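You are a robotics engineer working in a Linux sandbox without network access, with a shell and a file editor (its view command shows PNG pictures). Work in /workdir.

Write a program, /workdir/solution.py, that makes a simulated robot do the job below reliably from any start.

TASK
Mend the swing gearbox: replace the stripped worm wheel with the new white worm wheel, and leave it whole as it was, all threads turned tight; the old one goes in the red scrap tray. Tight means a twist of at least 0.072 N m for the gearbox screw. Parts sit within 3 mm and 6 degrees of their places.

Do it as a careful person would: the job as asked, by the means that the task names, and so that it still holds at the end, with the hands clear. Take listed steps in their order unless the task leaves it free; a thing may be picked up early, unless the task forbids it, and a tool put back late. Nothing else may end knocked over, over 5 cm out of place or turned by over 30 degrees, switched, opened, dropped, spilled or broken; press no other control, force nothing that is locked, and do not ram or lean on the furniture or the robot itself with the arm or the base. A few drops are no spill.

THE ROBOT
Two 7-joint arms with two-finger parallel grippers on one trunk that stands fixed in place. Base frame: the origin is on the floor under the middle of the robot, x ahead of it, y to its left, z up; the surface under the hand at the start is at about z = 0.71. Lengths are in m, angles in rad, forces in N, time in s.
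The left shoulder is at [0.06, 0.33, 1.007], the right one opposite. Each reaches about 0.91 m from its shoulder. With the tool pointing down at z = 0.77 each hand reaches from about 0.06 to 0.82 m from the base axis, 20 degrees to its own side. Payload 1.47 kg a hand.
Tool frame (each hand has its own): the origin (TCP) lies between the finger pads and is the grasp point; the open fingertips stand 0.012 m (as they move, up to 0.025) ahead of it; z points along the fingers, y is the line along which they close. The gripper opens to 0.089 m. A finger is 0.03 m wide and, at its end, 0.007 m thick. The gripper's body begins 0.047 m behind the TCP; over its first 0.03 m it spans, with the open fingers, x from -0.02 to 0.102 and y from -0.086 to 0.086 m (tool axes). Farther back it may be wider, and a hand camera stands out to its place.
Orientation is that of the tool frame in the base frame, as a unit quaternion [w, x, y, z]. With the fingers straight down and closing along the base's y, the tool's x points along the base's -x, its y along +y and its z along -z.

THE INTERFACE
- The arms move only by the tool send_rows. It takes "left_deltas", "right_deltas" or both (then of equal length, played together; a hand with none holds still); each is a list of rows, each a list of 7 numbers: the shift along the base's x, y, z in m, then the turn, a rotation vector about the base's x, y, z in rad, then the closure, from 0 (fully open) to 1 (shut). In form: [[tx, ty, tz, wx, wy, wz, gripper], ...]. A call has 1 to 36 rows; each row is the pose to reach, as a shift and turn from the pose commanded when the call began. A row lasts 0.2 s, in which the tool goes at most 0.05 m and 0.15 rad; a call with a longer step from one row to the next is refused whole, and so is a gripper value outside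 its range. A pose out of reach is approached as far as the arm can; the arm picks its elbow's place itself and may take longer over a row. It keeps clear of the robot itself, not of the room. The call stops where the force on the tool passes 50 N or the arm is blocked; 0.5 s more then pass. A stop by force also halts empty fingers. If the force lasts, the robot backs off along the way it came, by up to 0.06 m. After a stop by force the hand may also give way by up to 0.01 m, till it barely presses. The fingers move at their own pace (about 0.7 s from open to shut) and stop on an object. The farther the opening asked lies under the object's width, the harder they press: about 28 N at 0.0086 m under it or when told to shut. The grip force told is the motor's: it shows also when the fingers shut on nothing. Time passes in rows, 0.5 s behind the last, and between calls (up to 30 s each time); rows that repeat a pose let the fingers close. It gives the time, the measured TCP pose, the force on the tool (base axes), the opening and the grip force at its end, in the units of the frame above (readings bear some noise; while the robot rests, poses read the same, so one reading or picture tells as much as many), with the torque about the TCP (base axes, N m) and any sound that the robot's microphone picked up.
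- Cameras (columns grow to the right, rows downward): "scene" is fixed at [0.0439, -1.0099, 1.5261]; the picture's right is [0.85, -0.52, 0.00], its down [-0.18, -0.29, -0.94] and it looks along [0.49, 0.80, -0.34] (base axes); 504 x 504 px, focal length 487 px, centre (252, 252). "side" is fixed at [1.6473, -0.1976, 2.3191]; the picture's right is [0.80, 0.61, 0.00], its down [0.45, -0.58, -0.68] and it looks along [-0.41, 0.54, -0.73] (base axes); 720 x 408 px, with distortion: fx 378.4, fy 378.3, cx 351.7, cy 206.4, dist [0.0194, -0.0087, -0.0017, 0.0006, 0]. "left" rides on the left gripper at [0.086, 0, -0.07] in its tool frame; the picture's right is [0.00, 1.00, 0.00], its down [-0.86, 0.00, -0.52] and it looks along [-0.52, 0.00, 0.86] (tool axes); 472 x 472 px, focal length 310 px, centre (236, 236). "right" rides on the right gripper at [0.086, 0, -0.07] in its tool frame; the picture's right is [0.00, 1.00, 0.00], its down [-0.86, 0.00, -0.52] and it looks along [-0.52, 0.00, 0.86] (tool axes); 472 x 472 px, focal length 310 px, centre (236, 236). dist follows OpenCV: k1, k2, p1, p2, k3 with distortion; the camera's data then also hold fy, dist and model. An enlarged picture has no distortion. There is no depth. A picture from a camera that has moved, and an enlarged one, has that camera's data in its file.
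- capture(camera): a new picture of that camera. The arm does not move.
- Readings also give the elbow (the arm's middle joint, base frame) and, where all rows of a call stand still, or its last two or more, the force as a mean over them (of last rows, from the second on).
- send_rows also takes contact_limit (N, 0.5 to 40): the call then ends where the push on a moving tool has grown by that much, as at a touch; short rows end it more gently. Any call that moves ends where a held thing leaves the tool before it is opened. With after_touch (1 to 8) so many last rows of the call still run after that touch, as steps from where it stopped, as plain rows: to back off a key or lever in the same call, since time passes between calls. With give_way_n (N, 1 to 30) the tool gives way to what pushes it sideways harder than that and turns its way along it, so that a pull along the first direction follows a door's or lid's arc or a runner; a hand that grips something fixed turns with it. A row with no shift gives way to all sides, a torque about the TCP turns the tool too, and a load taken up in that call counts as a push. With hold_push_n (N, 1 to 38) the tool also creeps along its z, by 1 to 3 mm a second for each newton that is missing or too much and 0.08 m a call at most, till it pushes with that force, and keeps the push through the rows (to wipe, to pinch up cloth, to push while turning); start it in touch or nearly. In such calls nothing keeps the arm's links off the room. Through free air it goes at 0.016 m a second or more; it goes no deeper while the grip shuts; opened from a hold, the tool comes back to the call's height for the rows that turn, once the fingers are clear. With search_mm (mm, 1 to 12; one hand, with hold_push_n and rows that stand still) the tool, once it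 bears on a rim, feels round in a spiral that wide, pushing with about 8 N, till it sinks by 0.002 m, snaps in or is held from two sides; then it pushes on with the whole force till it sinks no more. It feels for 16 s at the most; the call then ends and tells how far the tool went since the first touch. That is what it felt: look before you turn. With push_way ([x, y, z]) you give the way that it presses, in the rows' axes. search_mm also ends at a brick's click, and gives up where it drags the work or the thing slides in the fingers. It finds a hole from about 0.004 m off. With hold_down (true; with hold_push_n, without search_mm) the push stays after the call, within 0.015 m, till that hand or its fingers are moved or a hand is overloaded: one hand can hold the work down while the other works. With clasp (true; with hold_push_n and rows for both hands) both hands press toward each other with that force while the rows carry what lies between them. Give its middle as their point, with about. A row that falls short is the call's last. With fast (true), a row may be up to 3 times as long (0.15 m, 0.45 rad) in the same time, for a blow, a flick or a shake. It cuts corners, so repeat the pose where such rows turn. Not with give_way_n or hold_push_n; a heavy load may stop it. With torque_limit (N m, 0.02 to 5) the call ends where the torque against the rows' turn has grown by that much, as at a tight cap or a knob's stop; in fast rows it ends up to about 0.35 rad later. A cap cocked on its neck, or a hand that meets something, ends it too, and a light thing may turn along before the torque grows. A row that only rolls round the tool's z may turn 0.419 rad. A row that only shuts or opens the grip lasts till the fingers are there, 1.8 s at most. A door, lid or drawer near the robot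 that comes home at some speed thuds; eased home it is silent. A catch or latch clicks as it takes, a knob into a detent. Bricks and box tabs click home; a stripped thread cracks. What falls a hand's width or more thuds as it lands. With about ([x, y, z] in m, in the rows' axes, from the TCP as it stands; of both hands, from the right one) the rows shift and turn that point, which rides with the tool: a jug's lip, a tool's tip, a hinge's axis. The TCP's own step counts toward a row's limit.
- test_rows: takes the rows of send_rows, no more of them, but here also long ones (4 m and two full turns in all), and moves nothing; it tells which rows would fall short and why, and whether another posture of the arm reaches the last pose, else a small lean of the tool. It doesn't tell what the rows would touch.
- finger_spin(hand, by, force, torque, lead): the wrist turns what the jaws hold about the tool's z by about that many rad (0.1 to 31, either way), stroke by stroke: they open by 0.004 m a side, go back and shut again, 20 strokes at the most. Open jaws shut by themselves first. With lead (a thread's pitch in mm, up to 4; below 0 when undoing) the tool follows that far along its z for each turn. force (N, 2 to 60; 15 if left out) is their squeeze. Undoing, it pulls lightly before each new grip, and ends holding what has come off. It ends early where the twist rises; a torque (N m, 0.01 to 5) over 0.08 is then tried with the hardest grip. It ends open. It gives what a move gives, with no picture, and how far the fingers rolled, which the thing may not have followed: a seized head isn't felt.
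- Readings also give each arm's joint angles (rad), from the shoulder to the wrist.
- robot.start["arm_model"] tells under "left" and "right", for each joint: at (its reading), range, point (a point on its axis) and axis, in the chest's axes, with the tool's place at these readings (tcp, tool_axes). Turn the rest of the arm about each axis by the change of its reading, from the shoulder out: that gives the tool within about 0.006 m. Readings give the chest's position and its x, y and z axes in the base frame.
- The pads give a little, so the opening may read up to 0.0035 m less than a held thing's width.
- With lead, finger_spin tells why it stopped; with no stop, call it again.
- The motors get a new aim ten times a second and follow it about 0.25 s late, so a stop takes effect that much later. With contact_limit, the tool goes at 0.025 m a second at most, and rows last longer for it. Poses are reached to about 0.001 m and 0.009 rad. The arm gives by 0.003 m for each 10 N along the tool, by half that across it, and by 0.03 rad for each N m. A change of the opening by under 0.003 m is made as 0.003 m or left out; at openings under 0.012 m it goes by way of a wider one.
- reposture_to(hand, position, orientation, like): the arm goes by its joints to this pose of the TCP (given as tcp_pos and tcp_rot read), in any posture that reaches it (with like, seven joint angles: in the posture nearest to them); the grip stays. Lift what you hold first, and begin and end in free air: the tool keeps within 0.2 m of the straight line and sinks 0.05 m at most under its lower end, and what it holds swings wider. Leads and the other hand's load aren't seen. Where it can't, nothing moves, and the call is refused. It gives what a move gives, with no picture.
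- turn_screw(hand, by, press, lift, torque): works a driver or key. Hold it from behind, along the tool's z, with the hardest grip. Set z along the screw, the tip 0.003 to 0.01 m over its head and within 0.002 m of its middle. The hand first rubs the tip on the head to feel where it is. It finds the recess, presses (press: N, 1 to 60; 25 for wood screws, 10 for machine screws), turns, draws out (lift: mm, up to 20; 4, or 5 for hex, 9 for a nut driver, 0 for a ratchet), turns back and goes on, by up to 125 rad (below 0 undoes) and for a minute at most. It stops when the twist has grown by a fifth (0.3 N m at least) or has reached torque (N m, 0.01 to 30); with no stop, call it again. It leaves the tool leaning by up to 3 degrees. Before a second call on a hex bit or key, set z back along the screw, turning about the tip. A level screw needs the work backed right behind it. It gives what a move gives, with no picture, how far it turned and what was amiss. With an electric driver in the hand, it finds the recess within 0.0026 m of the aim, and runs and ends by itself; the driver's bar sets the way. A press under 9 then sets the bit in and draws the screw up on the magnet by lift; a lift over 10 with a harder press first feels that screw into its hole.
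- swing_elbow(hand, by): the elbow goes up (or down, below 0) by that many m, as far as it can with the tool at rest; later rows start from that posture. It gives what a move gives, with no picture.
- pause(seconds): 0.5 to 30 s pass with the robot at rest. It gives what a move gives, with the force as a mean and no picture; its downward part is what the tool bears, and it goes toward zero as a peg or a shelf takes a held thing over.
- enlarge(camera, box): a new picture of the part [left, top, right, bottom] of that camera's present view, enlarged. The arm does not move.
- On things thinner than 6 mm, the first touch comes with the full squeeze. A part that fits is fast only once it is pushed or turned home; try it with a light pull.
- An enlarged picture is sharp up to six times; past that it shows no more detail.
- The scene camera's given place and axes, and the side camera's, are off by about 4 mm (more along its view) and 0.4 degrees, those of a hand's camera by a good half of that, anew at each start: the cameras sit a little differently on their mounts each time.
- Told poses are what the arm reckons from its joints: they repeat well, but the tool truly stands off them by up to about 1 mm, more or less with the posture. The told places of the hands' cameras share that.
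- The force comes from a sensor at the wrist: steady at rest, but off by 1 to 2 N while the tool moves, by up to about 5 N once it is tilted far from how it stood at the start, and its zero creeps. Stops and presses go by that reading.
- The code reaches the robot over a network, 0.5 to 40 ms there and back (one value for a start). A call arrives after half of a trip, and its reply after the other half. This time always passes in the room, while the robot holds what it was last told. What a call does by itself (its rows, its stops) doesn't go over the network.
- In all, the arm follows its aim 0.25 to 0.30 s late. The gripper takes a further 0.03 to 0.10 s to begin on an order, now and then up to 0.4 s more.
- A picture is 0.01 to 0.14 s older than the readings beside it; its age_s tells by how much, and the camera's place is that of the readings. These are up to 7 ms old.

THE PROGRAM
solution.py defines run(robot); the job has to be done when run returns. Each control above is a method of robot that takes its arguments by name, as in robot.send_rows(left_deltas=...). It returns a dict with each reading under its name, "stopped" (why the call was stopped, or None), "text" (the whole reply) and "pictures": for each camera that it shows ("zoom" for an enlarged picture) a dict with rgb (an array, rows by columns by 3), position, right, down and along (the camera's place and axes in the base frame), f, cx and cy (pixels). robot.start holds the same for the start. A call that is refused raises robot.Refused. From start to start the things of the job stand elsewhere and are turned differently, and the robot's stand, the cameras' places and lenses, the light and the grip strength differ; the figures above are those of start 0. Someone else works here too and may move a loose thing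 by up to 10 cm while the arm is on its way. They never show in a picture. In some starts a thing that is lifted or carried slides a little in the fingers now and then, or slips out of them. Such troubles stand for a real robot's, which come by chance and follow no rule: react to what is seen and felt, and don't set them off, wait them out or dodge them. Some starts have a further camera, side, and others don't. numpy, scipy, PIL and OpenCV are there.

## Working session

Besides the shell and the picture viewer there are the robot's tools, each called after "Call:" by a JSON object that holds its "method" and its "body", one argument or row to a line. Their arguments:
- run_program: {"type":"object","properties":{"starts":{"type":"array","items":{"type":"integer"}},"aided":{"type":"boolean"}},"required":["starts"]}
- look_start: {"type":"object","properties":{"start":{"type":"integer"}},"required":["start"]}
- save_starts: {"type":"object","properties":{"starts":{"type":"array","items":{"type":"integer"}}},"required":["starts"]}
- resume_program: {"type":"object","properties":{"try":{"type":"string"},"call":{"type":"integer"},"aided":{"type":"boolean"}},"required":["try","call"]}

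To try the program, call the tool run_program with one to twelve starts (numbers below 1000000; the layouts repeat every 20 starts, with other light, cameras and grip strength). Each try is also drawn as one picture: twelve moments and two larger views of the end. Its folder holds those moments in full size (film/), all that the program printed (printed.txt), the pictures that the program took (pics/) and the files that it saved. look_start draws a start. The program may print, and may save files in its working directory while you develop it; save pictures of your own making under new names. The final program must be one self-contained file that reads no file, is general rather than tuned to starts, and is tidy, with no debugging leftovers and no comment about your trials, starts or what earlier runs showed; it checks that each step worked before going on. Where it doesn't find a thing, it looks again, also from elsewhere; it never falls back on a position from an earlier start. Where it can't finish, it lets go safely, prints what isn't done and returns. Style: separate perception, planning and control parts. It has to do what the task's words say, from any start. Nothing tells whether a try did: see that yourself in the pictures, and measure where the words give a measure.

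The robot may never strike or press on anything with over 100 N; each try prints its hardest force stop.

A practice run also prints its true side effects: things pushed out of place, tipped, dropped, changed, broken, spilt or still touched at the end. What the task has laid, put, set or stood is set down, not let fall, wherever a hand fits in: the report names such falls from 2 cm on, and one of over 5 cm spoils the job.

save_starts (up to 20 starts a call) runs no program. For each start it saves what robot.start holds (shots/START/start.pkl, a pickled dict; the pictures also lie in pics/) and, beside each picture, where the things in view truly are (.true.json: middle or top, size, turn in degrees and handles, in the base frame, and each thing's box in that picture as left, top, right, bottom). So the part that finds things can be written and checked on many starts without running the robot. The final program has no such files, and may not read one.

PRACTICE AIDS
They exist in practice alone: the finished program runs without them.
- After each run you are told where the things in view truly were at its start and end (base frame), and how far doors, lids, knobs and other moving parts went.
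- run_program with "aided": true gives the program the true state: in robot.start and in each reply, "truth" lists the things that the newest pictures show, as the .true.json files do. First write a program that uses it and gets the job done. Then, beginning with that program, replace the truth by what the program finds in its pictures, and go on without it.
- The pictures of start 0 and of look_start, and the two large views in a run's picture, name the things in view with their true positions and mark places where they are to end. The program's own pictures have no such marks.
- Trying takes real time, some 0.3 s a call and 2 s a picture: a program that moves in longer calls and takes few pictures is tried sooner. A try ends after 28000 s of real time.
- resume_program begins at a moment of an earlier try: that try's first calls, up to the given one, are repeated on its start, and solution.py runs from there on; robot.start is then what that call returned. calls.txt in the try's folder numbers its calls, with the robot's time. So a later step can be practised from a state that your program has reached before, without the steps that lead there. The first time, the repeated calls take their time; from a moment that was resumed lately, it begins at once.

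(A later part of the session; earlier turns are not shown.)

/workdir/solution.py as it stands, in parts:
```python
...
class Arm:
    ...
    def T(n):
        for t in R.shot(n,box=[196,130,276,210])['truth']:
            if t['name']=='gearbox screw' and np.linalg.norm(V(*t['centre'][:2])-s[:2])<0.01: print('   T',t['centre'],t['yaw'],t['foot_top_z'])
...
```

```bash
cd /workdir && cat tools/grid.py tools/rect.py tools/summ.py && python3 tools/summ.py | head -80 && cat runs/011_start0/calls.txt | cut -c1-160
```

```text
import cv2,numpy as np,sys
# grid.py out cols size files...
out=sys.argv[1]; cols=int(sys.argv[2]); sz=int(sys.argv[3]); fs=sys.argv[4:]
ims=[]
for f in fs:
    im=cv2.imread(f)
    if im is None: print('missing',f); continue
    k=sz/max(im.shape[:2]); im=cv2.resize(im,None,fx=k,fy=k,interpolation=cv2.INTER_CUBIC if k>1 else cv2.INTER_AREA)
    c=np.zeros((sz,sz,3),np.uint8); c[:im.shape[0],:im.shape[1]]=im[:sz,:sz]
    lab='/'.join([p for p in f.split('/') if p not in('runs','pics')])[-34:]
    cv2.putText(c,lab,(3,14),0,0.45,(0,255,255),1); ims.append(c)
while len(ims)%cols: ims.append(np.zeros((sz,sz,3),np.uint8))
cv2.imwrite(out,np.vstack([np.hstack(ims[i:i+cols]) for i in range(0,len(ims),cols)]))
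import pickle,sys,numpy as np,cv2
def rect(pic,z,x0,x1,y0,y1,res):
    # top view: columns = +y, rows = +x
    xs=np.arange(x0,x1,res); ys=np.arange(y0,y1,res)
    X,Y=np.meshgrid(xs,ys,indexing='ij')
    q=np.stack([X,Y,np.full_like(X,z)],-1)-pic['position']; d=q@pic['along']
    u=pic['cx']+pic['f']*(q@pic['right'])/d-0.5; v=pic['cy']+pic['f']*(q@pic['down'])/d-0.5
    return cv2.remap(np.ascontiguousarray(pic['rgb'][:,:,::-1]),u.astype('f4'),v.astype('f4'),cv2.INTER_CUBIC)
def gridlines(im,x0,x1,y0,y1,res,g=0.01):
    for x in np.arange(np.ceil(x0/g)*g,x1,g):
        r=int(round((x-x0)/res)); im[min(r,im.shape[0]-1),::4]=(0,255,0); cv2.putText(im,f'{x:.3f}',(0,r),0,0.35,(0,255,255),1)
    for k,y in enumerate(np.arange(np.ceil(y0/g)*g,y1,g)):
        c=int(round((y-y0)/res)); im[::4,min(c,im.shape[1]-1)]=(0,255,0); cv2.putText(im,f'{y:.2f}',(c-14,10+10*(k%2)),0,0.35,(0,255,255),1)
    return im
if __name__=='__main__':
    pic=pickle.load(open(sys.argv[1],'rb')); a=list(map(float,sys.argv[3:]))
    cv2.imwrite(sys.argv[2],gridlines(rect(pic,*a),*a[1:]))
import json,glob,pickle,sys
for s in range(20):
    d=pickle.load(open(f'shots/{s}/start.pkl','rb'))
    th={}
    for f in glob.glob(f'shots/{s}/pics/*.true.json'):
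        for t in json.load(open(f))['things']:
            th[(t['name'],tuple(t.get('centre',t.get('top'))))]=t
    print('==',s,d['left_tcp_pos'],d['right_tcp_pos'],d['left_tcp_rot'],d['chest position'],list(d['pictures']), d['pictures']['left']['f'],d['pictures']['left']['rgb'].shape)
    for k in sorted(th):
        t=th[k]; print('   ',k[0],k[1],t.get('size'),t.get('yaw'),t.get('foot_top_z'),t.get('handles',''))
== 0 [0.4577, 0.0687, 1.0314] [0.4626, -0.33, 1.0258] [0.0, 0.0, 1.0, 0.0] [0.0001, 0.0001, 1.007] ['scene', 'right', 'left', 'side'] 309.5 (472, 472, 3)
    black gearbox cover (0.498, -0.151, 0.788) [0.078, 0.076, 0.031] -88.0 [0.773, 0.804] 
    blue screwdriver (0.467, -0.34, 0.733) [0.204, 0.034, 0.031] -90.0 [0.718, 0.749] [[0.467, -0.284, 0.733]]
    copper wire (0.63, 0.333, 0.718) None None None 
    cream pull knob (0.498, -0.151, 0.823) [0.022, 0.022, 0.026] -88.0 [0.81, 0.836] 
    gear board (0.515, -0.34, 0.721) [0.225, 0.16, 0.022] -90.0 [0.71, 0.732] 
    gear scrap (0.509, 0.087, 0.714) [0.104, 0.104] -80.0 None 
    gearbox leaflet (0.706, -0.098, 0.844) [0.42, 0.193, 0.265] -90.0 [0.711, 0.976] 
    gearbox screw (0.466, -0.122, 0.773) [0.009, 0.009, 0.015] -88.0 [0.765, 0.78] 
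    gearbox screw (0.468, -0.182, 0.773) [0.009, 0.009, 0.015] -88.0 [0.765, 0.78] 
    gearbox screw (0.53, -0.18, 0.773) [0.009, 0.009, 0.015] -88.0 [0.765, 0.78] 
    pedestal fan motor (0.497, -0.101, 0.766) [0.2, 0.11, 0.112] -88.0 [0.71, 0.822] 
    red scrap tray (0.509, 0.087, 0.722) [0.11, 0.11, 0.025] -80.0 [0.71, 0.735] 
    white worm wheel (0.536, -0.286, 0.736) [0.029, 0.029, 0.036] 135.0 [0.718, 0.754] 
== 1 [0.4016, 0.2302, 1.0333] [0.4401, -0.1413, 0.997] [0.0, 0.0, 1.0, 0.0] [-0.0, 0.0001, 1.007] ['scene', 'right', 'left', 'side'] 309.5 (472, 472, 3)
    black gearbox cover (0.665, -0.005, 0.788) [0.078, 0.076, 0.031] -90.0 [0.773, 0.804] 
    blue screwdriver (0.612, -0.187, 0.733) [0.204, 0.034, 0.031] -88.0 [0.718, 0.749] [[0.61, -0.131, 0.733]]
    cream pull knob (0.665, -0.005, 0.823) [0.022, 0.022, 0.026] -90.0 [0.81, 0.836] 
    gear board (0.66, -0.186, 0.721) [0.225, 0.16, 0.022] -88.0 [0.71, 0.732] 
    gear scrap (0.676, 0.24, 0.714) [0.104, 0.104] -76.0 None 
    gearbox screw (0.634, -0.035, 0.773) [0.009, 0.009, 0.015] -90.0 [0.765, 0.78] 
    gearbox screw (0.696, -0.035, 0.773) [0.009, 0.009, 0.015] -90.0 [0.765, 0.78] 
    pedestal fan motor (0.665, 0.045, 0.766) [0.2, 0.11, 0.112] -90.0 [0.71, 0.822] 
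    red scrap tray (0.676, 0.24, 0.722) [0.11, 0.11, 0.025] -76.0 [0.71, 0.735] 
    white worm wheel (0.717, -0.14, 0.736) [0.029, 0.029, 0.036] 73.0 [0.718, 0.754] 
== 2 [0.4219, 0.1915, 1.0524] [0.4289, -0.1738, 1.0707] [0.0, -0.001, 1.0, 0.0] [0.0001, -0.0002, 1.007] ['scene', 'right', 'left', 'side'] 309.5 (472, 472, 3)
    black gearbox cover (0.528, -0.041, 0.788) [0.078, 0.076, 0.031] -91.0 [0.773, 0.804] 
    blue screwdriver (0.567, -0.24, 0.733) [0.204, 0.034, 0.031] -90.0 [0.718, 0.749] [[0.567, -0.184, 0.733]]
    cream pull knob (0.528, -0.041, 0.823) [0.022, 0.022, 0.026] -91.0 [0.81, 0.836] 
    gear board (0.615, -0.24, 0.721) [0.225, 0.16, 0.022] -90.0 [0.71, 0.732] 
    gear scrap (0.621, 0.181, 0.714) [0.104, 0.104] -91.0 None 
    gearbox screw (0.497, -0.071, 0.773) [0.009, 0.009, 0.015] -91.0 [0.765, 0.78] 
    gearbox screw (0.498, -0.011, 0.773) [0.009, 0.009, 0.015] -91.0 [0.765, 0.78] 
    gearbox screw (0.559, -0.072, 0.773) [0.009, 0.009, 0.015] -91.0 [0.765, 0.78] 
    pedestal fan motor (0.529, 0.009, 0.766) [0.2, 0.11, 0.112] -91.0 [0.71, 0.822] 
    red scrap tray (0.621, 0.181, 0.722) [0.11, 0.11, 0.025] -91.0 [0.71, 0.735] 
    white worm wheel (0.673, -0.203, 0.736) [0.029, 0.029, 0.036] -73.0 [0.718, 0.754] 
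== 3 [0.3834, 0.0806, 1.0632] [0.5028, -0.288, 0.9915] [0.0, -0.001, 1.0, 0.0] [-0.0001, 0.0001, 1.007] ['scene', 'right', 'left', 'side'] 309.5 (472, 472, 3)
    black gearbox cover (0.464, -0.148, 0.788) [0.078, 0.076, 0.031] -83.0 [0.773, 0.804] 
    blue screwdriver (0.564, -0.341, 0.733) [0.204, 0.034, 0.031] -90.0 [0.718, 0.749] [[0.564, -0.285, 0.733]]
    cream pull knob (0.464, -0.148, 0.823) [0.022, 0.022, 0.026] -83.0 [0.81, 0.836] 
    gear board (0.612, -0.342, 0.721) [0.225, 0.16, 0.022] -90.0 [0.71, 0.732] 
    gear scrap (0.612, 0.05, 0.714) [0.104, 0.104] -91.0 None 
    gearbox leaflet (0.806, -0.098, 0.844) [0.42, 0.193, 0.265] -90.0 [0.711, 0.976] 
    gearbox screw (0.43, -0.122, 0.773) [0.009, 0.009, 0.015] -83.0 [0.765, 0.78] 
    gearbox screw (0.437, -0.181, 0.773) [0.009, 0.009, 0.015] -83.0 [0.765, 0.78] 
    gearbox screw (0.499, -0.174, 0.773) [0.009, 0.009, 0.015] -83.0 [0.765, 0.78] 
    pedestal fan motor (0.458, -0.098, 0.766) [0.2, 0.11, 0.112] -83.0 [0.71, 0.822] 
    red scrap tray (0.612, 0.05, 0.722) [0.11, 0.11, 0.025] -91.0 [0.71, 0.735] 
    white worm wheel (0.616, -0.312, 0.736) [0.029, 0.029, 0.036] 158.0 [0.718, 0.754] 
== 4 [0.4541, 0.0901, 1.0345] [0.4811, -0.2534, 0.9762] [0.0, 0.0, 1.0, 0.0] [-0.0001, 0.0001, 1.0069] ['scene', 'right', 'left', 'side'] 309.5 (472, 472, 3)
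    black gearbox cover (0.464, -0.101, 0.788) [0.078, 0.076, 0.031] -97.0 [0.773, 0.804] 
    blue screwdriver (0.467, -0.29, 0.733) [0.204, 0.034, 0.031] -90.0 [0.718, 0.749] [[0.467, -0.234, 0.733]]
    cream pull knob (0.464, -0.101, 0.823) [0.022, 0.022, 0.026] -97.0 [0.81, 0.836] 
    gear board (0.515, -0.29, 0.721) [0.225, 0.16, 0.022] -90.0 [0.71, 0.732] 
    gear scrap (0.523, 0.143, 0.714) [0.104, 0.104] -90.0 None 
    gearbox leaflet (0.706, -0.048, 0.844) [0.42, 0.193, 0.265] -90.0 [0.711, 0.976] 
    gearbox screw (0.429, -0.128, 0.773) [0.009, 0.009, 0.015] -97.0 [0.765, 0.78] 
    gearbox screw (0.436, -0.068, 0.773) [0.009, 0.009, 0.015] -97.0 [0.765, 0.78] 
    gearbox screw (0.491, -0.135, 0.773) [0.009, 0.009, 0.015] -97.0 [0.765, 0.78] 
    pedestal fan motor (0.469, -0.052, 0.766) [0.2, 0.11, 0.112] -97.0 [0.71, 0.822] 
    red scrap tray (0.523, 0.143, 0.722) [0.11, 0.11, 0.025] -90.0 [0.71, 0.735] 
    white worm wheel (0.53, -0.282, 0.736) [0.029, 0.029, 0.036] -29.0 [0.718, 0.754] 
== 5 [0.4164, 0.2647, 1.0324] [0.4283, -0.1757, 1.0599] [0.0, -0.003, 1.0, 0.001] [-0.0001, -0.0001, 1.0069] ['scene', 'right', 'left', 'side'] 309.5 (472, 472, 3)
    black gearbox cover (0.534, 0.001, 0.788) [0.078, 0.076, 0.031] -95.0 [0.773, 0.804] 
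    blue screwdriver (0.561, -0.203, 0.733) [0.204, 0.034, 0.031] -92.0 [0.718, 0.749] [[0.563, -0.147, 0.733]]
    cream pull knob (0.534, 0.001, 0.823) [0.022, 0.022, 0.026] -95.0 [0.81, 0.836] 
    gear board (0.609, -0.205, 0.721) [0.225, 0.16, 0.022] -92.0 [0.71, 0.732] 
    gear scrap (0.624, 0.239, 0.714) [0.104, 0.104] -79.0 None 
    gearbox screw (0.5, -0.026, 0.773) [0.009, 0.009, 0.015] -95.0 [0.765, 0.78] 
    gearbox screw (0.506, 0.033, 0.773) [0.009, 0.009, 0.015] -95.0 [0.765, 0.78] 
    gearbox screw (0.562, -0.032, 0.773) [0.009, 0.009, 0.015] -95.0 [0.765, 0.78] 
    pedestal fan motor (0.538, 0.051, 0.766) [0.2, 0.11, 0.112] -95.0 [0.71, 0.822] 
    red scrap tray (0.624, 0.239, 0.722) [0.11, 0.11, 0.025] -79.0 [0.71, 0.735] 
    white worm wheel (0.61, -0.142, 0.736) [0.029, 0.029, 0.036] -1.0 [0.718, 0.754] 
== 6 [0.381, 0.0883, 1.0706] [0.4122, -0.211, 1.0817] [-0.001, 0.001, 1.0, -0.001] [0.0001, 0.0002, 1.0071] ['scene', 'right', 'left', 'side'] 309.5 (472, 472, 3)
    black gearbox cover (0.502, -0.108, 0.788) [0.078, 0.076, 0.031] -91.0 [0.773, 0.804] 
    blue screwdriver (0.467, -0.29, 0.733) [0.204, 0.034, 0.031] -90.0 [0.718, 0.749] [[0.467, -0.234, 0.733]]
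    cream pull knob (0.502, -0.108, 0.823) [0.022, 0.022, 0.026] -91.0 [0.81, 0.836] 
    gear board (0.515, -0.29, 0.721) [0.225, 0.16, 0.022] -90.0 [0.71, 0.732] 
1 1.3 s send_rows
2 4.4 s send_rows
3 7.5 s send_rows
4 10.5 s send_rows
5 12.2 s send_rows
6 12.3 s capture
7 16.0 s send_rows
8 17.4 s send_rows
9 18.9 s send_rows
10 19.0 s capture
11 20.5 s send_rows
12 23.7 s send_rows
13 25.0 s send_rows
14 25.1 s capture
15 30.7 s send_rows
16 30.8 s capture
17 30.8 s capture
18 32.2 s send_rows
19 33.2 s pause
20 34.4 s send_rows
21 34.4 s capture
22 38.0 s send_rows
23 38.0 s capture
24 39.4 s send_rows
25 40.5 s pause
26 41.6 s send_rows
27 41.6 s capture
28 42.8 s send_rows
29 43.9 s pause
30 43.9 s capture
31 44.0 s captureTraceback (most recent call last):
  File "/workdir/tools/summ.py", line 10, in <module>
    t=th[k]; print('   ',k[0],k[1],t.get('size'),t.get('yaw'),t.get('foot_top_z'),t.get('handles',''))
             ~~~~~^^^^^^^^^^^^^^^^^^^^^^^^^^^^^^^^^^^^^^^^^^^^^^^^^^^^^^^^^^^^^^^^^^^^^^^^^^^^^^^^^^^^
BrokenPipeError: [Errno 32] Broken pipe
```

View /workdir/start0/pics/000_scene.png

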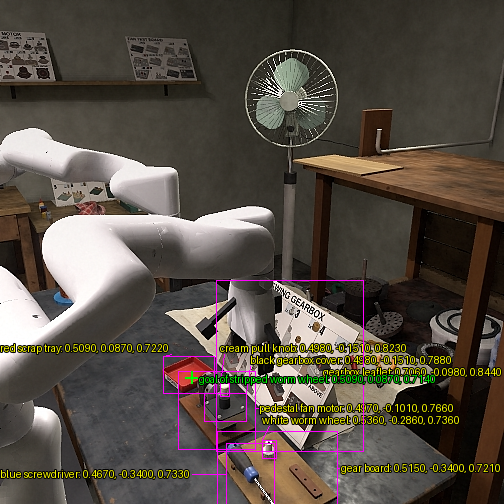

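```bash
cd /workdir && ls runs/012_start0 runs/012_start0/* | head -60; cat runs/012_start0/printed.txt | cut -c1-400; ls runs/011_start0; python3 tools/grid.py tmp/g.png 3 472 runs/012_start0/t0.png runs/012_start0/t1.png runs/012_start0/t2.png
```

```text
runs/012_start0/calls.txt
runs/012_start0/film.png
runs/012_start0/printed.txt
runs/012_start0/solution.py
runs/012_start0/t0.pkl
runs/012_start0/t0.png
runs/012_start0/t1.pkl
runs/012_start0/t1.png
runs/012_start0/t2.pkl
runs/012_start0/t2.png
runs/012_start0/t3.pkl
runs/012_start0/t3.png

runs/012_start0:
calls.txt
film
film.png
pics
printed.txt
solution.py
t0.pkl
t0.png
t1.pkl
t1.png
t2.pkl
t2.png
t3.pkl
t3.png

runs/012_start0/film:
00_0s.png
01_8s.png
02_16s.png
03_24s.png
04_31s.png
05_38s.png
06_44s.png
07_49s.png
08_120s.png
09_138s.png
10_152s.png
11_152s.png

runs/012_start0/pics:
038_right.json
038_right.png
044_zoom.json
044_zoom.png
047_zoom.json
047_zoom.png
050_zoom.json
050_zoom.png
053_zoom.json
053_zoom.png
   T [0.468, -0.182, 0.773] -88.0 [0.765, 0.78]
right [0.698, -0.119, -0.335, 2.178, -0.044, 1.075, -0.045] [0.0821, -0.3339, 1.304]
120 turn_screw r [ 0.459  -0.1825  0.899 ] y-52 F [-0.1 -0.4 -0.5] Tz -0.01 o 0.0337 turned: -0.785 | stopped: the bit has left its recess
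   T [0.468, -0.182, 0.773] -88.0 [0.765, 0.78]
right [0.478, -0.059, -0.126, 2.316, -0.005, 0.885, -1.883] [0.0939, -0.3198, 1.3029]
138 turn_screw r [ 0.458  -0.1844  0.8971] y-172 F [-0.3 -0.1 -0.8] Tz -0.01 o 0.0337 turned: 0.087 | stopped: the bit has slid off the head
   T [0.468, -0.182, 0.773] -88.0 [0.765, 0.78]
right [0.394, -0.058, -0.042, 2.318, -0.005, 0.885, 0.22] [0.0941, -0.318, 1.303]
152 turn_screw r [ 0.4533 -0.1885  0.8846] y118 F [-0.7 -0.1  0. ] Tz 0.0 o 0.0332 turned: 0.419 | stopped: the bit has left its recess
   T [0.468, -0.182, 0.773] -88.0 [0.765, 0.78]
right [0.36, -0.038, -0.014, 2.332, 0.0, 0.88, 1.419] [0.099, -0.316, 1.302]
dict_keys(['stopped', 'text', 'time_s', 'left_tcp_pos', 'left_tcp_rot', 'left_ft_force', 'left_torque', 'left_opening', 'left_grip_force', 'left_joint angles', 'left_elbow', 'right_tcp_pos', 'right_tcp_rot', 'right_ft_force', 'right_torque', 'right_opening', 'right_grip_force', 'right_joint angles', 'right_elbow', 'chest position', 'chest axes', 'turned', 'truth', 'pictures'])
calls.txt
d0.pkl
d0.png
d1.pkl
d1.png
d2.pkl
d2.png
d3.pkl
d3.png
d4.pkl
d4.png
d5.pkl
d5.png
d6.pkl
d6.png
d7.pkl
d7.png
d8.pkl
d8.png
d9.pkl
d9.png
film
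film.png
pics
printed.txt
solution.py
```

```bash
cd /workdir && python3 tools/grid.py tmp/g.png 4 400 runs/011_start0/d[1-9].png runs/012_start0/t0.png runs/012_start0/t1.png runs/012_start0/pics/038_right.png; sed -n 68,120p runs/011_start0/solution.py; cat runs/011_start0/printed.txt | cut -c1-220
```

```text
def J(A): print(A.h,A.d[A.h+'_joint angles'],A.d[A.h+'_elbow'])
def run(robot):
    R=Arm(robot,'right'); L=Arm(robot,'left'); LOG[0]=False
    L.go([0.38,0.15,1.03]); send(L,yaw_rows(L,1.5*np.pi,0)); J(L)
    H=V(0.40,-0.08,1.0)
    RL=Rx(-np.pi/2)@Rz(-np.pi/2)@DOWN
    L.go(H+V(0,0.13,0),RL,o=0.06); J(L)
    send(R,yaw_rows(R,-1.5*np.pi,0)); J(R)
    Y=Rz(np.pi/2)@DOWN
    g=V(0.467,-0.260,0.7215+0.025)
    R.go(g+V(0,0,0.08),Y,o=0.052); R.shot('d0'); J(R)
    R.go(g,contact_limit=3); R.go(g=1,hold=1); LOG[0]=True
    R.go(g+V(0,0,0.04),step=0.01); things(R.shot('d1'),'driver')
    R.go([0.42,-0.27,0.95])
    Hr=H+V(0,-0.0135,0.068)
    R.go(Hr+V(0,-0.05,0),Rx(np.pi/2)@Y); J(R)
    R.go(Hr,hold=2)
    things(L.shot('d2'),'driver')
    L.go(H+V(0,0.008,0),contact_limit=4,hold=1); L.shot('d3'); R.shot('d4')
    L.go(g=1,hold=1); R.pause()
    R.go(o=0.055,hold=1); things(L.shot('d5'),'driver')
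    R.go(H+V(0,0,0.06),Y,hold=2); J(R); R.shot('d6')
    R.go(g=1,hold=1); L.pause()
    L.go(o=0.06,hold=1); things(L.shot('d7'),'driver'); L.by(0,0.12,0); R.pause()
    things(L.shot('d8'),'driver'); R.shot('d9')
left [-0.349, -0.517, 0.696, 2.218, 0.332, 1.351, 1.78] [-0.0319, 0.2608, 1.282]
left [-0.117, -0.04, 0.227, 2.578, 1.662, 1.515, 0.6] [0.1008, 0.323, 1.3016]
right [0.365, -0.272, -0.326, 2.14, -0.087, 1.258, 1.649] [0.0371, -0.3572, 1.303]
right [0.412, 0.047, -0.241, 2.438, 0.021, 0.656, 1.728] [0.1251, -0.3151, 1.297]
19 go r [ 0.4672 -0.2593  0.7866] y90 F [-0.2 -0.1 -1.2] Tz 0.0 o 0.0332 
   T blue screwdriver [0.468, -0.34, 0.773] -90.0 0 [0.757, 0.789]
20 go r [ 0.4198 -0.2696  0.9503] y90 F [-0.1  0.  -0.7] Tz 0.0 o 0.0332 
24 go r [ 0.3999 -0.1433  1.0676] y-180 F [ 2.  -0.1 -0.7] Tz 0.27 o 0.0332 
right [0.939, -0.454, -1.038, 2.566, 1.248, 1.342, 0.866] [0.0352, -0.4409, 1.2821]
25 go r [ 0.4    -0.0937  1.0678] y-180 F [ 1.6  0.1 -0.9] Tz 0.23 o 0.0332 
   T blue screwdriver [0.4, -0.081, 0.987] -45.0 90 [0.885, 1.089]
31 go l [ 0.3993 -0.0718  1.0001] y-90 F [-0.1 -0.4  0.3] Tz 0.02 o 0.0601 
32 go l [ 0.3999 -0.0724  1.0002] y-180 F [0.8 0.5 1.7] Tz -0.19 o 0.0273 
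33 pause r [ 0.3998 -0.0938  1.0674] y72 F [ 1.  -0.6 -3. ] Tz 0.44 o 0.0332 
34 go r [ 0.3999 -0.0939  1.0679] y72 F [1.5 0.1 0.6] Tz 0.22 o 0.0552 
   T blue screwdriver [0.4, -0.081, 0.986] -37.0 90 [0.884, 1.088]
38 go r [ 0.4005 -0.08    1.0601] y90 F [ 0.  -0.1  0. ] Tz 0.0 o 0.0552 
right [0.649, -0.194, -0.012, 1.981, -0.005, 1.354, 2.21] [0.056, -0.3339, 1.3051]
39 go r [ 0.4    -0.08    1.0603] y90 F [-1.4 -0.4  0.6] Tz -0.04 o 0.0337 
40 pause l [ 0.4001 -0.0722  0.9995] y-180 F [1.5 0.4 0.5] Tz 0.01 o 0.0273 
42 go l [ 0.3999 -0.0719  0.9999] y-0 F [ 0.3 -0.4  0.1] Tz -0.04 o 0.0601 
   T blue screwdriver [0.401, -0.081, 0.986] -35.0 90 [0.884, 1.088]
43 go l [0.4002 0.0484 1.    ] y-45 F [ 0.  -0.2  0. ] Tz 0.02 o 0.0601 
44 pause r [ 0.4002 -0.0799  1.0599] y90 F [-0.1  0.1  0.2] Tz 0.0 o 0.0337 
   T blue screwdriver [0.401, -0.08, 0.986] -35.0 90 [0.884, 1.088]
```

View /workdir/tmp/g.png

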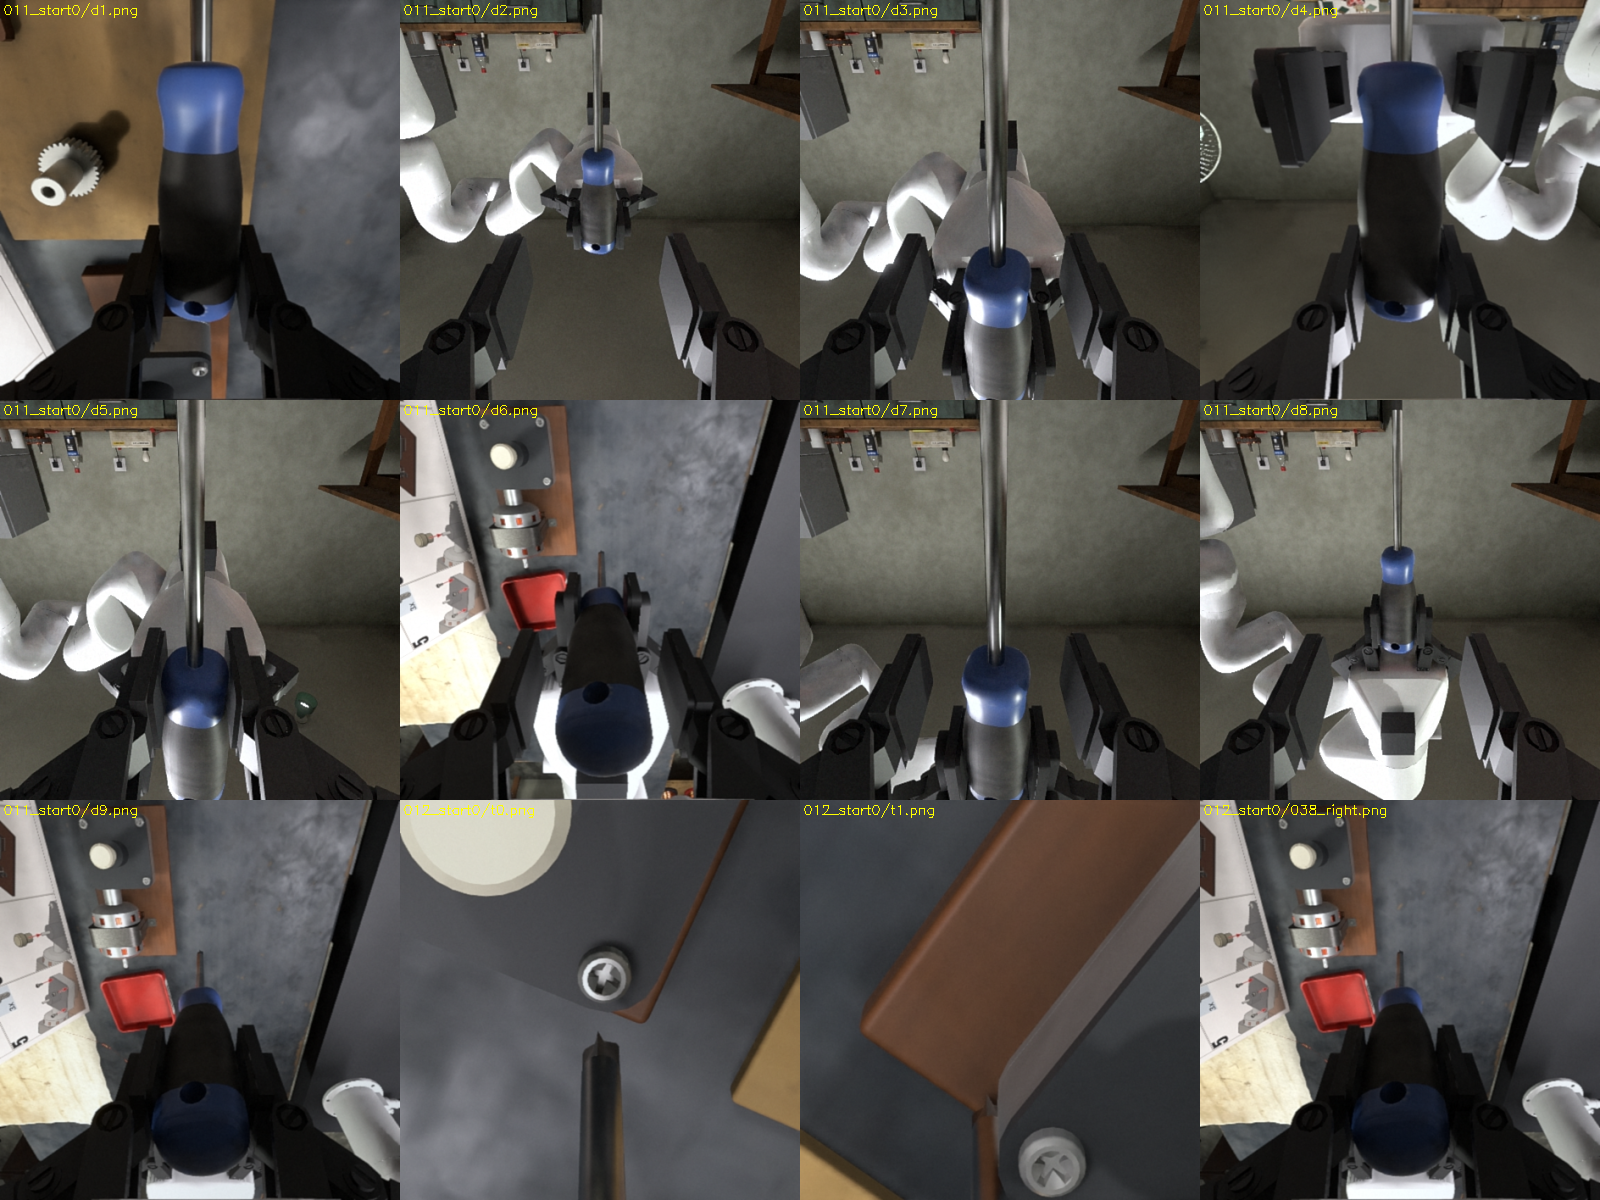

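```bash
cd /workdir && cat > tmp/a.py <<'E'
import pickle,numpy as np
np.set_printoptions(precision=4,suppress=True)
p=pickle.load(open('runs/012_start0/t0.pkl','rb'))
print(p.keys(),p['f'],p['cx'],p['cy'],p['tcp'],p['R'])
def ray(u,v):
    return np.array(p['along'])+np.array(p['right'])*(u-p['cx'])/p['f']+np.array(p['down'])*(v-p['cy'])/p['f']
o=np.array(p['position'])
r=ray(242,210); t=(0.7803-o[2])/r[2]; print('head',o+t*r)
R=p['R']; ot=R.T@(o-p['tcp']); print('cam in tool',ot)
rt=R.T@ray(235,275)
for z in (0.165,0.17,0.176,0.18):
    print(ot+rt*(z-ot[2])/rt[2])
print('head in tool',R.T@(o+t*r-p['tcp']))
E
python3 tmp/a.py
```

```text
dict_keys(['position', 'right', 'down', 'along', 'f', 'cx', 'cy', 'age_s', 'rgb', 'tcp', 'R']) 1826.2 236.0 625.4 [ 0.4675 -0.1812  0.9623] [[ 0.9093  0.4162  0.    ]
 [ 0.4162 -0.9093  0.    ]
 [ 0.      0.     -1.    ]]
head [ 0.4697 -0.1798  0.7803]
cam in tool [ 0.0861 -0.0011 -0.0705]
[-0.0008 -0.0013  0.165 ]
[-0.0026 -0.0013  0.17  ]
[-0.0048 -0.0013  0.176 ]
[-0.0063 -0.0013  0.18  ]
head in tool [ 0.0026 -0.0003  0.182 ]
```

```bash
cd /workdir && cat > tmp/a.py <<'E'
import cv2,numpy as np
a=cv2.imread('runs/011_start0/d8.png')[0:60,206:266]; b=cv2.imread('runs/011_start0/d9.png')[160:220,206:266]; c=cv2.imread('runs/011_start0/d2.png')[0:60,206:266]
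cv2.imwrite('tmp/g.png',np.hstack([cv2.resize(x,None,fx=8,fy=8,interpolation=cv2.INTER_CUBIC) for x in (a,b,c)]))
E
python3 tmp/a.py
```

```text
(no output)
```

View /workdir/tmp/g.png

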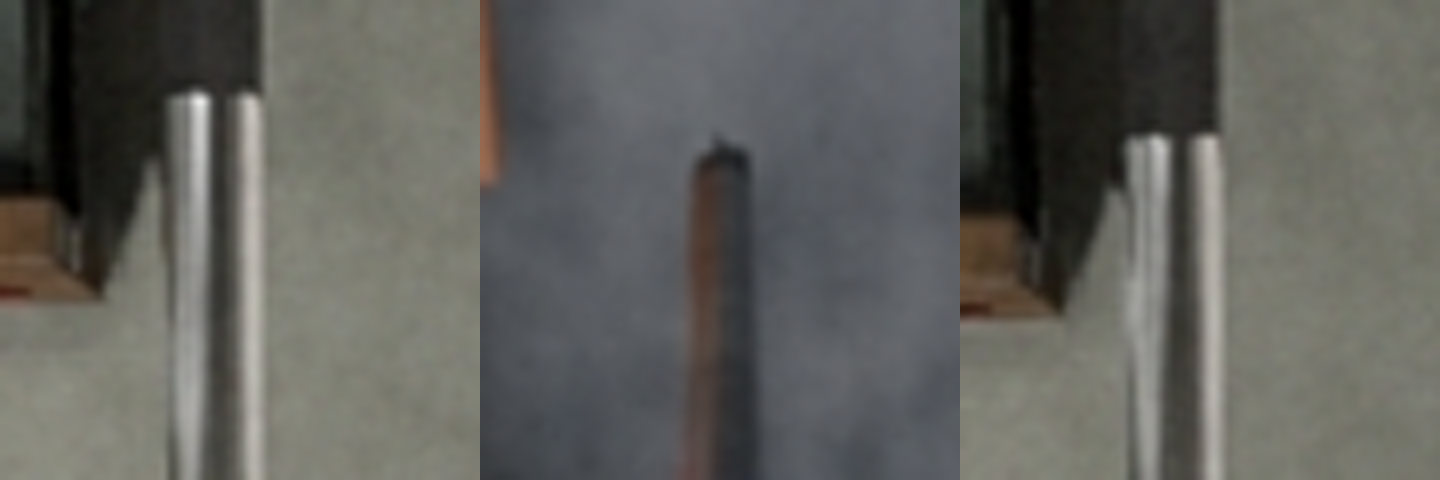

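View /workdir/runs/012_start0/film.png

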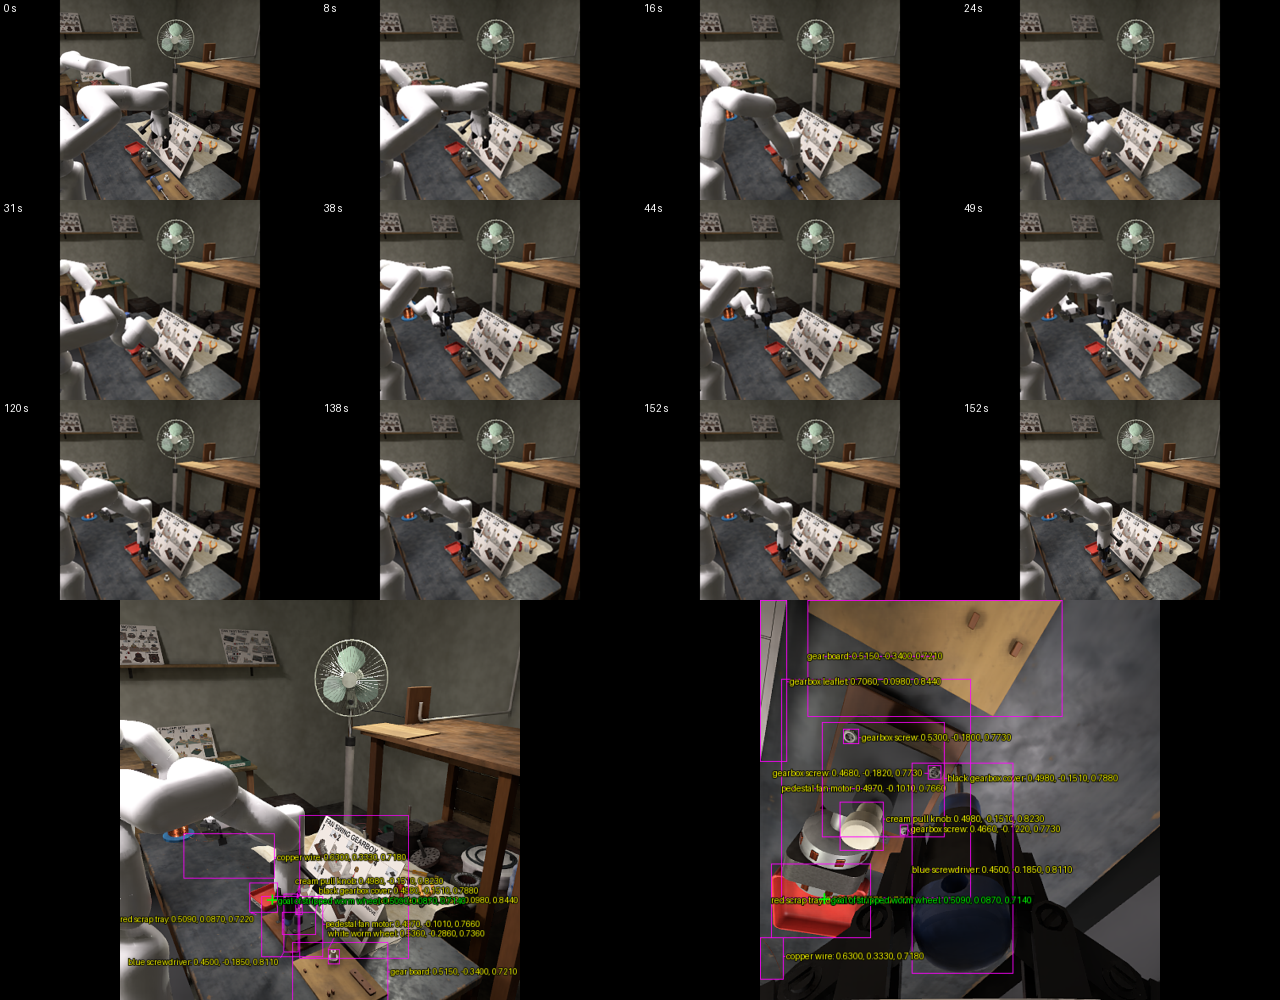

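```bash
cd /workdir && cat > tmp/a.py <<'E'
import pickle,numpy as np
np.set_printoptions(precision=4,suppress=True)
def ray(p,u,v):
    r=np.array(p['along'])+np.array(p['right'])*(u-p['cx'])/p['f']+np.array(p['down'])*(v-p['cy'])/p['f']; return np.array(p['position']),r/np.linalg.norm(r)
a=pickle.load(open('runs/011_start0/d8.pkl','rb')); b=pickle.load(open('runs/011_start0/d9.pkl','rb'))
def tri(L):
    A=sum(np.eye(3)-np.outer(r,r) for o,r in L); return np.linalg.solve(A,sum((np.eye(3)-np.outer(r,r))@o for o,r in L))
P=tri([ray(a,233,11.5),ray(b,236,179.5)]); print(P,b['tcp'],b['R'].T@(P-b['tcp']))
print(a['position'],b['position'],b['R'])
# shaft/collar junction
print(tri([ray(a,233,152*1.18),ray(b,236,188*1.18)]))
E
python3 tmp/a.py; python3 tools/grid.py tmp/g.png 2 800 runs/011_start0/d8.png runs/011_start0/d9.png
```

```text
[ 0.3999 -0.0773  0.8961] [ 0.4002 -0.0799  1.0599] [-0.0029  0.0005  0.1637]
[0.4006 0.118  0.9127] [ 0.4009 -0.166   1.1303] [[-0.     -1.      0.0014]
 [-1.     -0.     -0.0014]
 [ 0.0014 -0.0014 -1.    ]]
[ 0.3997 -0.0908  0.9918]
```

View /workdir/tmp/g.png

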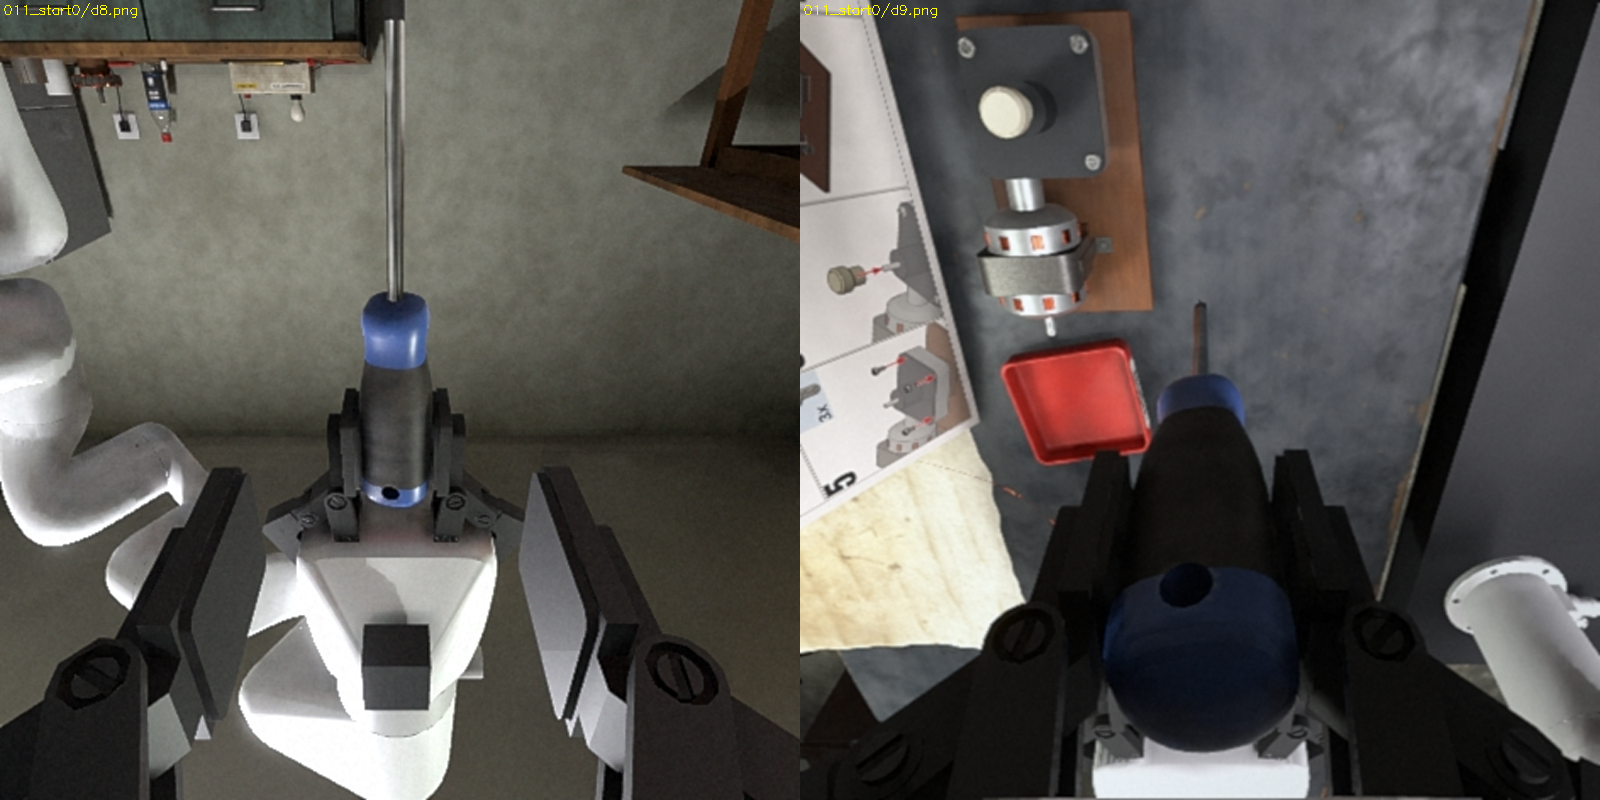

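```bash
cd /workdir && cat > tmp/a.py <<'E'
import pickle,numpy as np
np.set_printoptions(precision=4,suppress=True)
p=pickle.load(open('runs/012_start0/t3.pkl','rb'))
print(p['tcp'],p['R'])
print(p['R'].T@(np.array([0.45,-0.185,0.811])-p['tcp']))
for n in ['t0','t1','t2','t3']:
    p=pickle.load(open(f'runs/012_start0/{n}.pkl','rb')); print(n,p['R'][:,2], p['R'].T@np.array(p['along']),p['R'].T@np.array(p['down']),p['R'].T@(p['position']-p['tcp']),p['cx'],p['cy'],p['f'])
E
python3 tmp/a.py; python3 tools/grid.py tmp/g.png 2 700 runs/012_start0/t0.png runs/012_start0/t1.png runs/012_start0/t2.png runs/012_start0/t3.png; cat runs/012_start0/calls.txt | tail -25
```

```text
[ 0.4533 -0.1885  0.8846] [[ 0.4756 -0.8792 -0.0284]
 [-0.8796 -0.4756 -0.0087]
 [-0.0059  0.0291 -0.9996]]
[-0.0042 -0.0009  0.0736]
t0 [ 0.  0. -1.] [-0.5166 -0.0002  0.8563] [-0.8563  0.0006 -0.5166] [ 0.0861 -0.0011 -0.0705] 236.0 625.4 1826.2
t1 [-0.0001  0.0045 -1.    ] [-0.5168 -0.0003  0.8562] [-0.8561  0.0011 -0.5167] [ 0.086  -0.001  -0.0705] 236.0 625.4 1826.2
t2 [-0.0037 -0.0043 -1.    ] [-0.5165 -0.0007  0.8562] [-0.8563  0.0009 -0.5166] [ 0.0862 -0.0012 -0.0705] 236.0 625.4 1826.2
t3 [-0.0284 -0.0087 -0.9996] [-0.5167  0.0006  0.8563] [-0.8562 -0.0006 -0.5168] [ 0.0862 -0.0011 -0.0703] 236.0 625.4 1826.2
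18 32.2 s send_rows
19 33.2 s pause
20 34.4 s send_rows
21 34.4 s capture
22 38.0 s send_rows
23 38.0 s capture
24 39.4 s send_rows
25 40.5 s pause
26 41.6 s send_rows
27 41.6 s capture
28 42.8 s send_rows
29 43.9 s pause
30 43.9 s capture
31 44.0 s capture
32 45.1 s send_rows
33 46.8 s send_rows
34 48.9 s send_rows
35 50.2 s send_rows
36 50.3 s enlarge
37 120.1 s turn_screw
38 120.2 s enlarge
39 137.6 s turn_screw
40 137.7 s enlarge
41 152.3 s turn_screw
42 152.4 s enlarge
```

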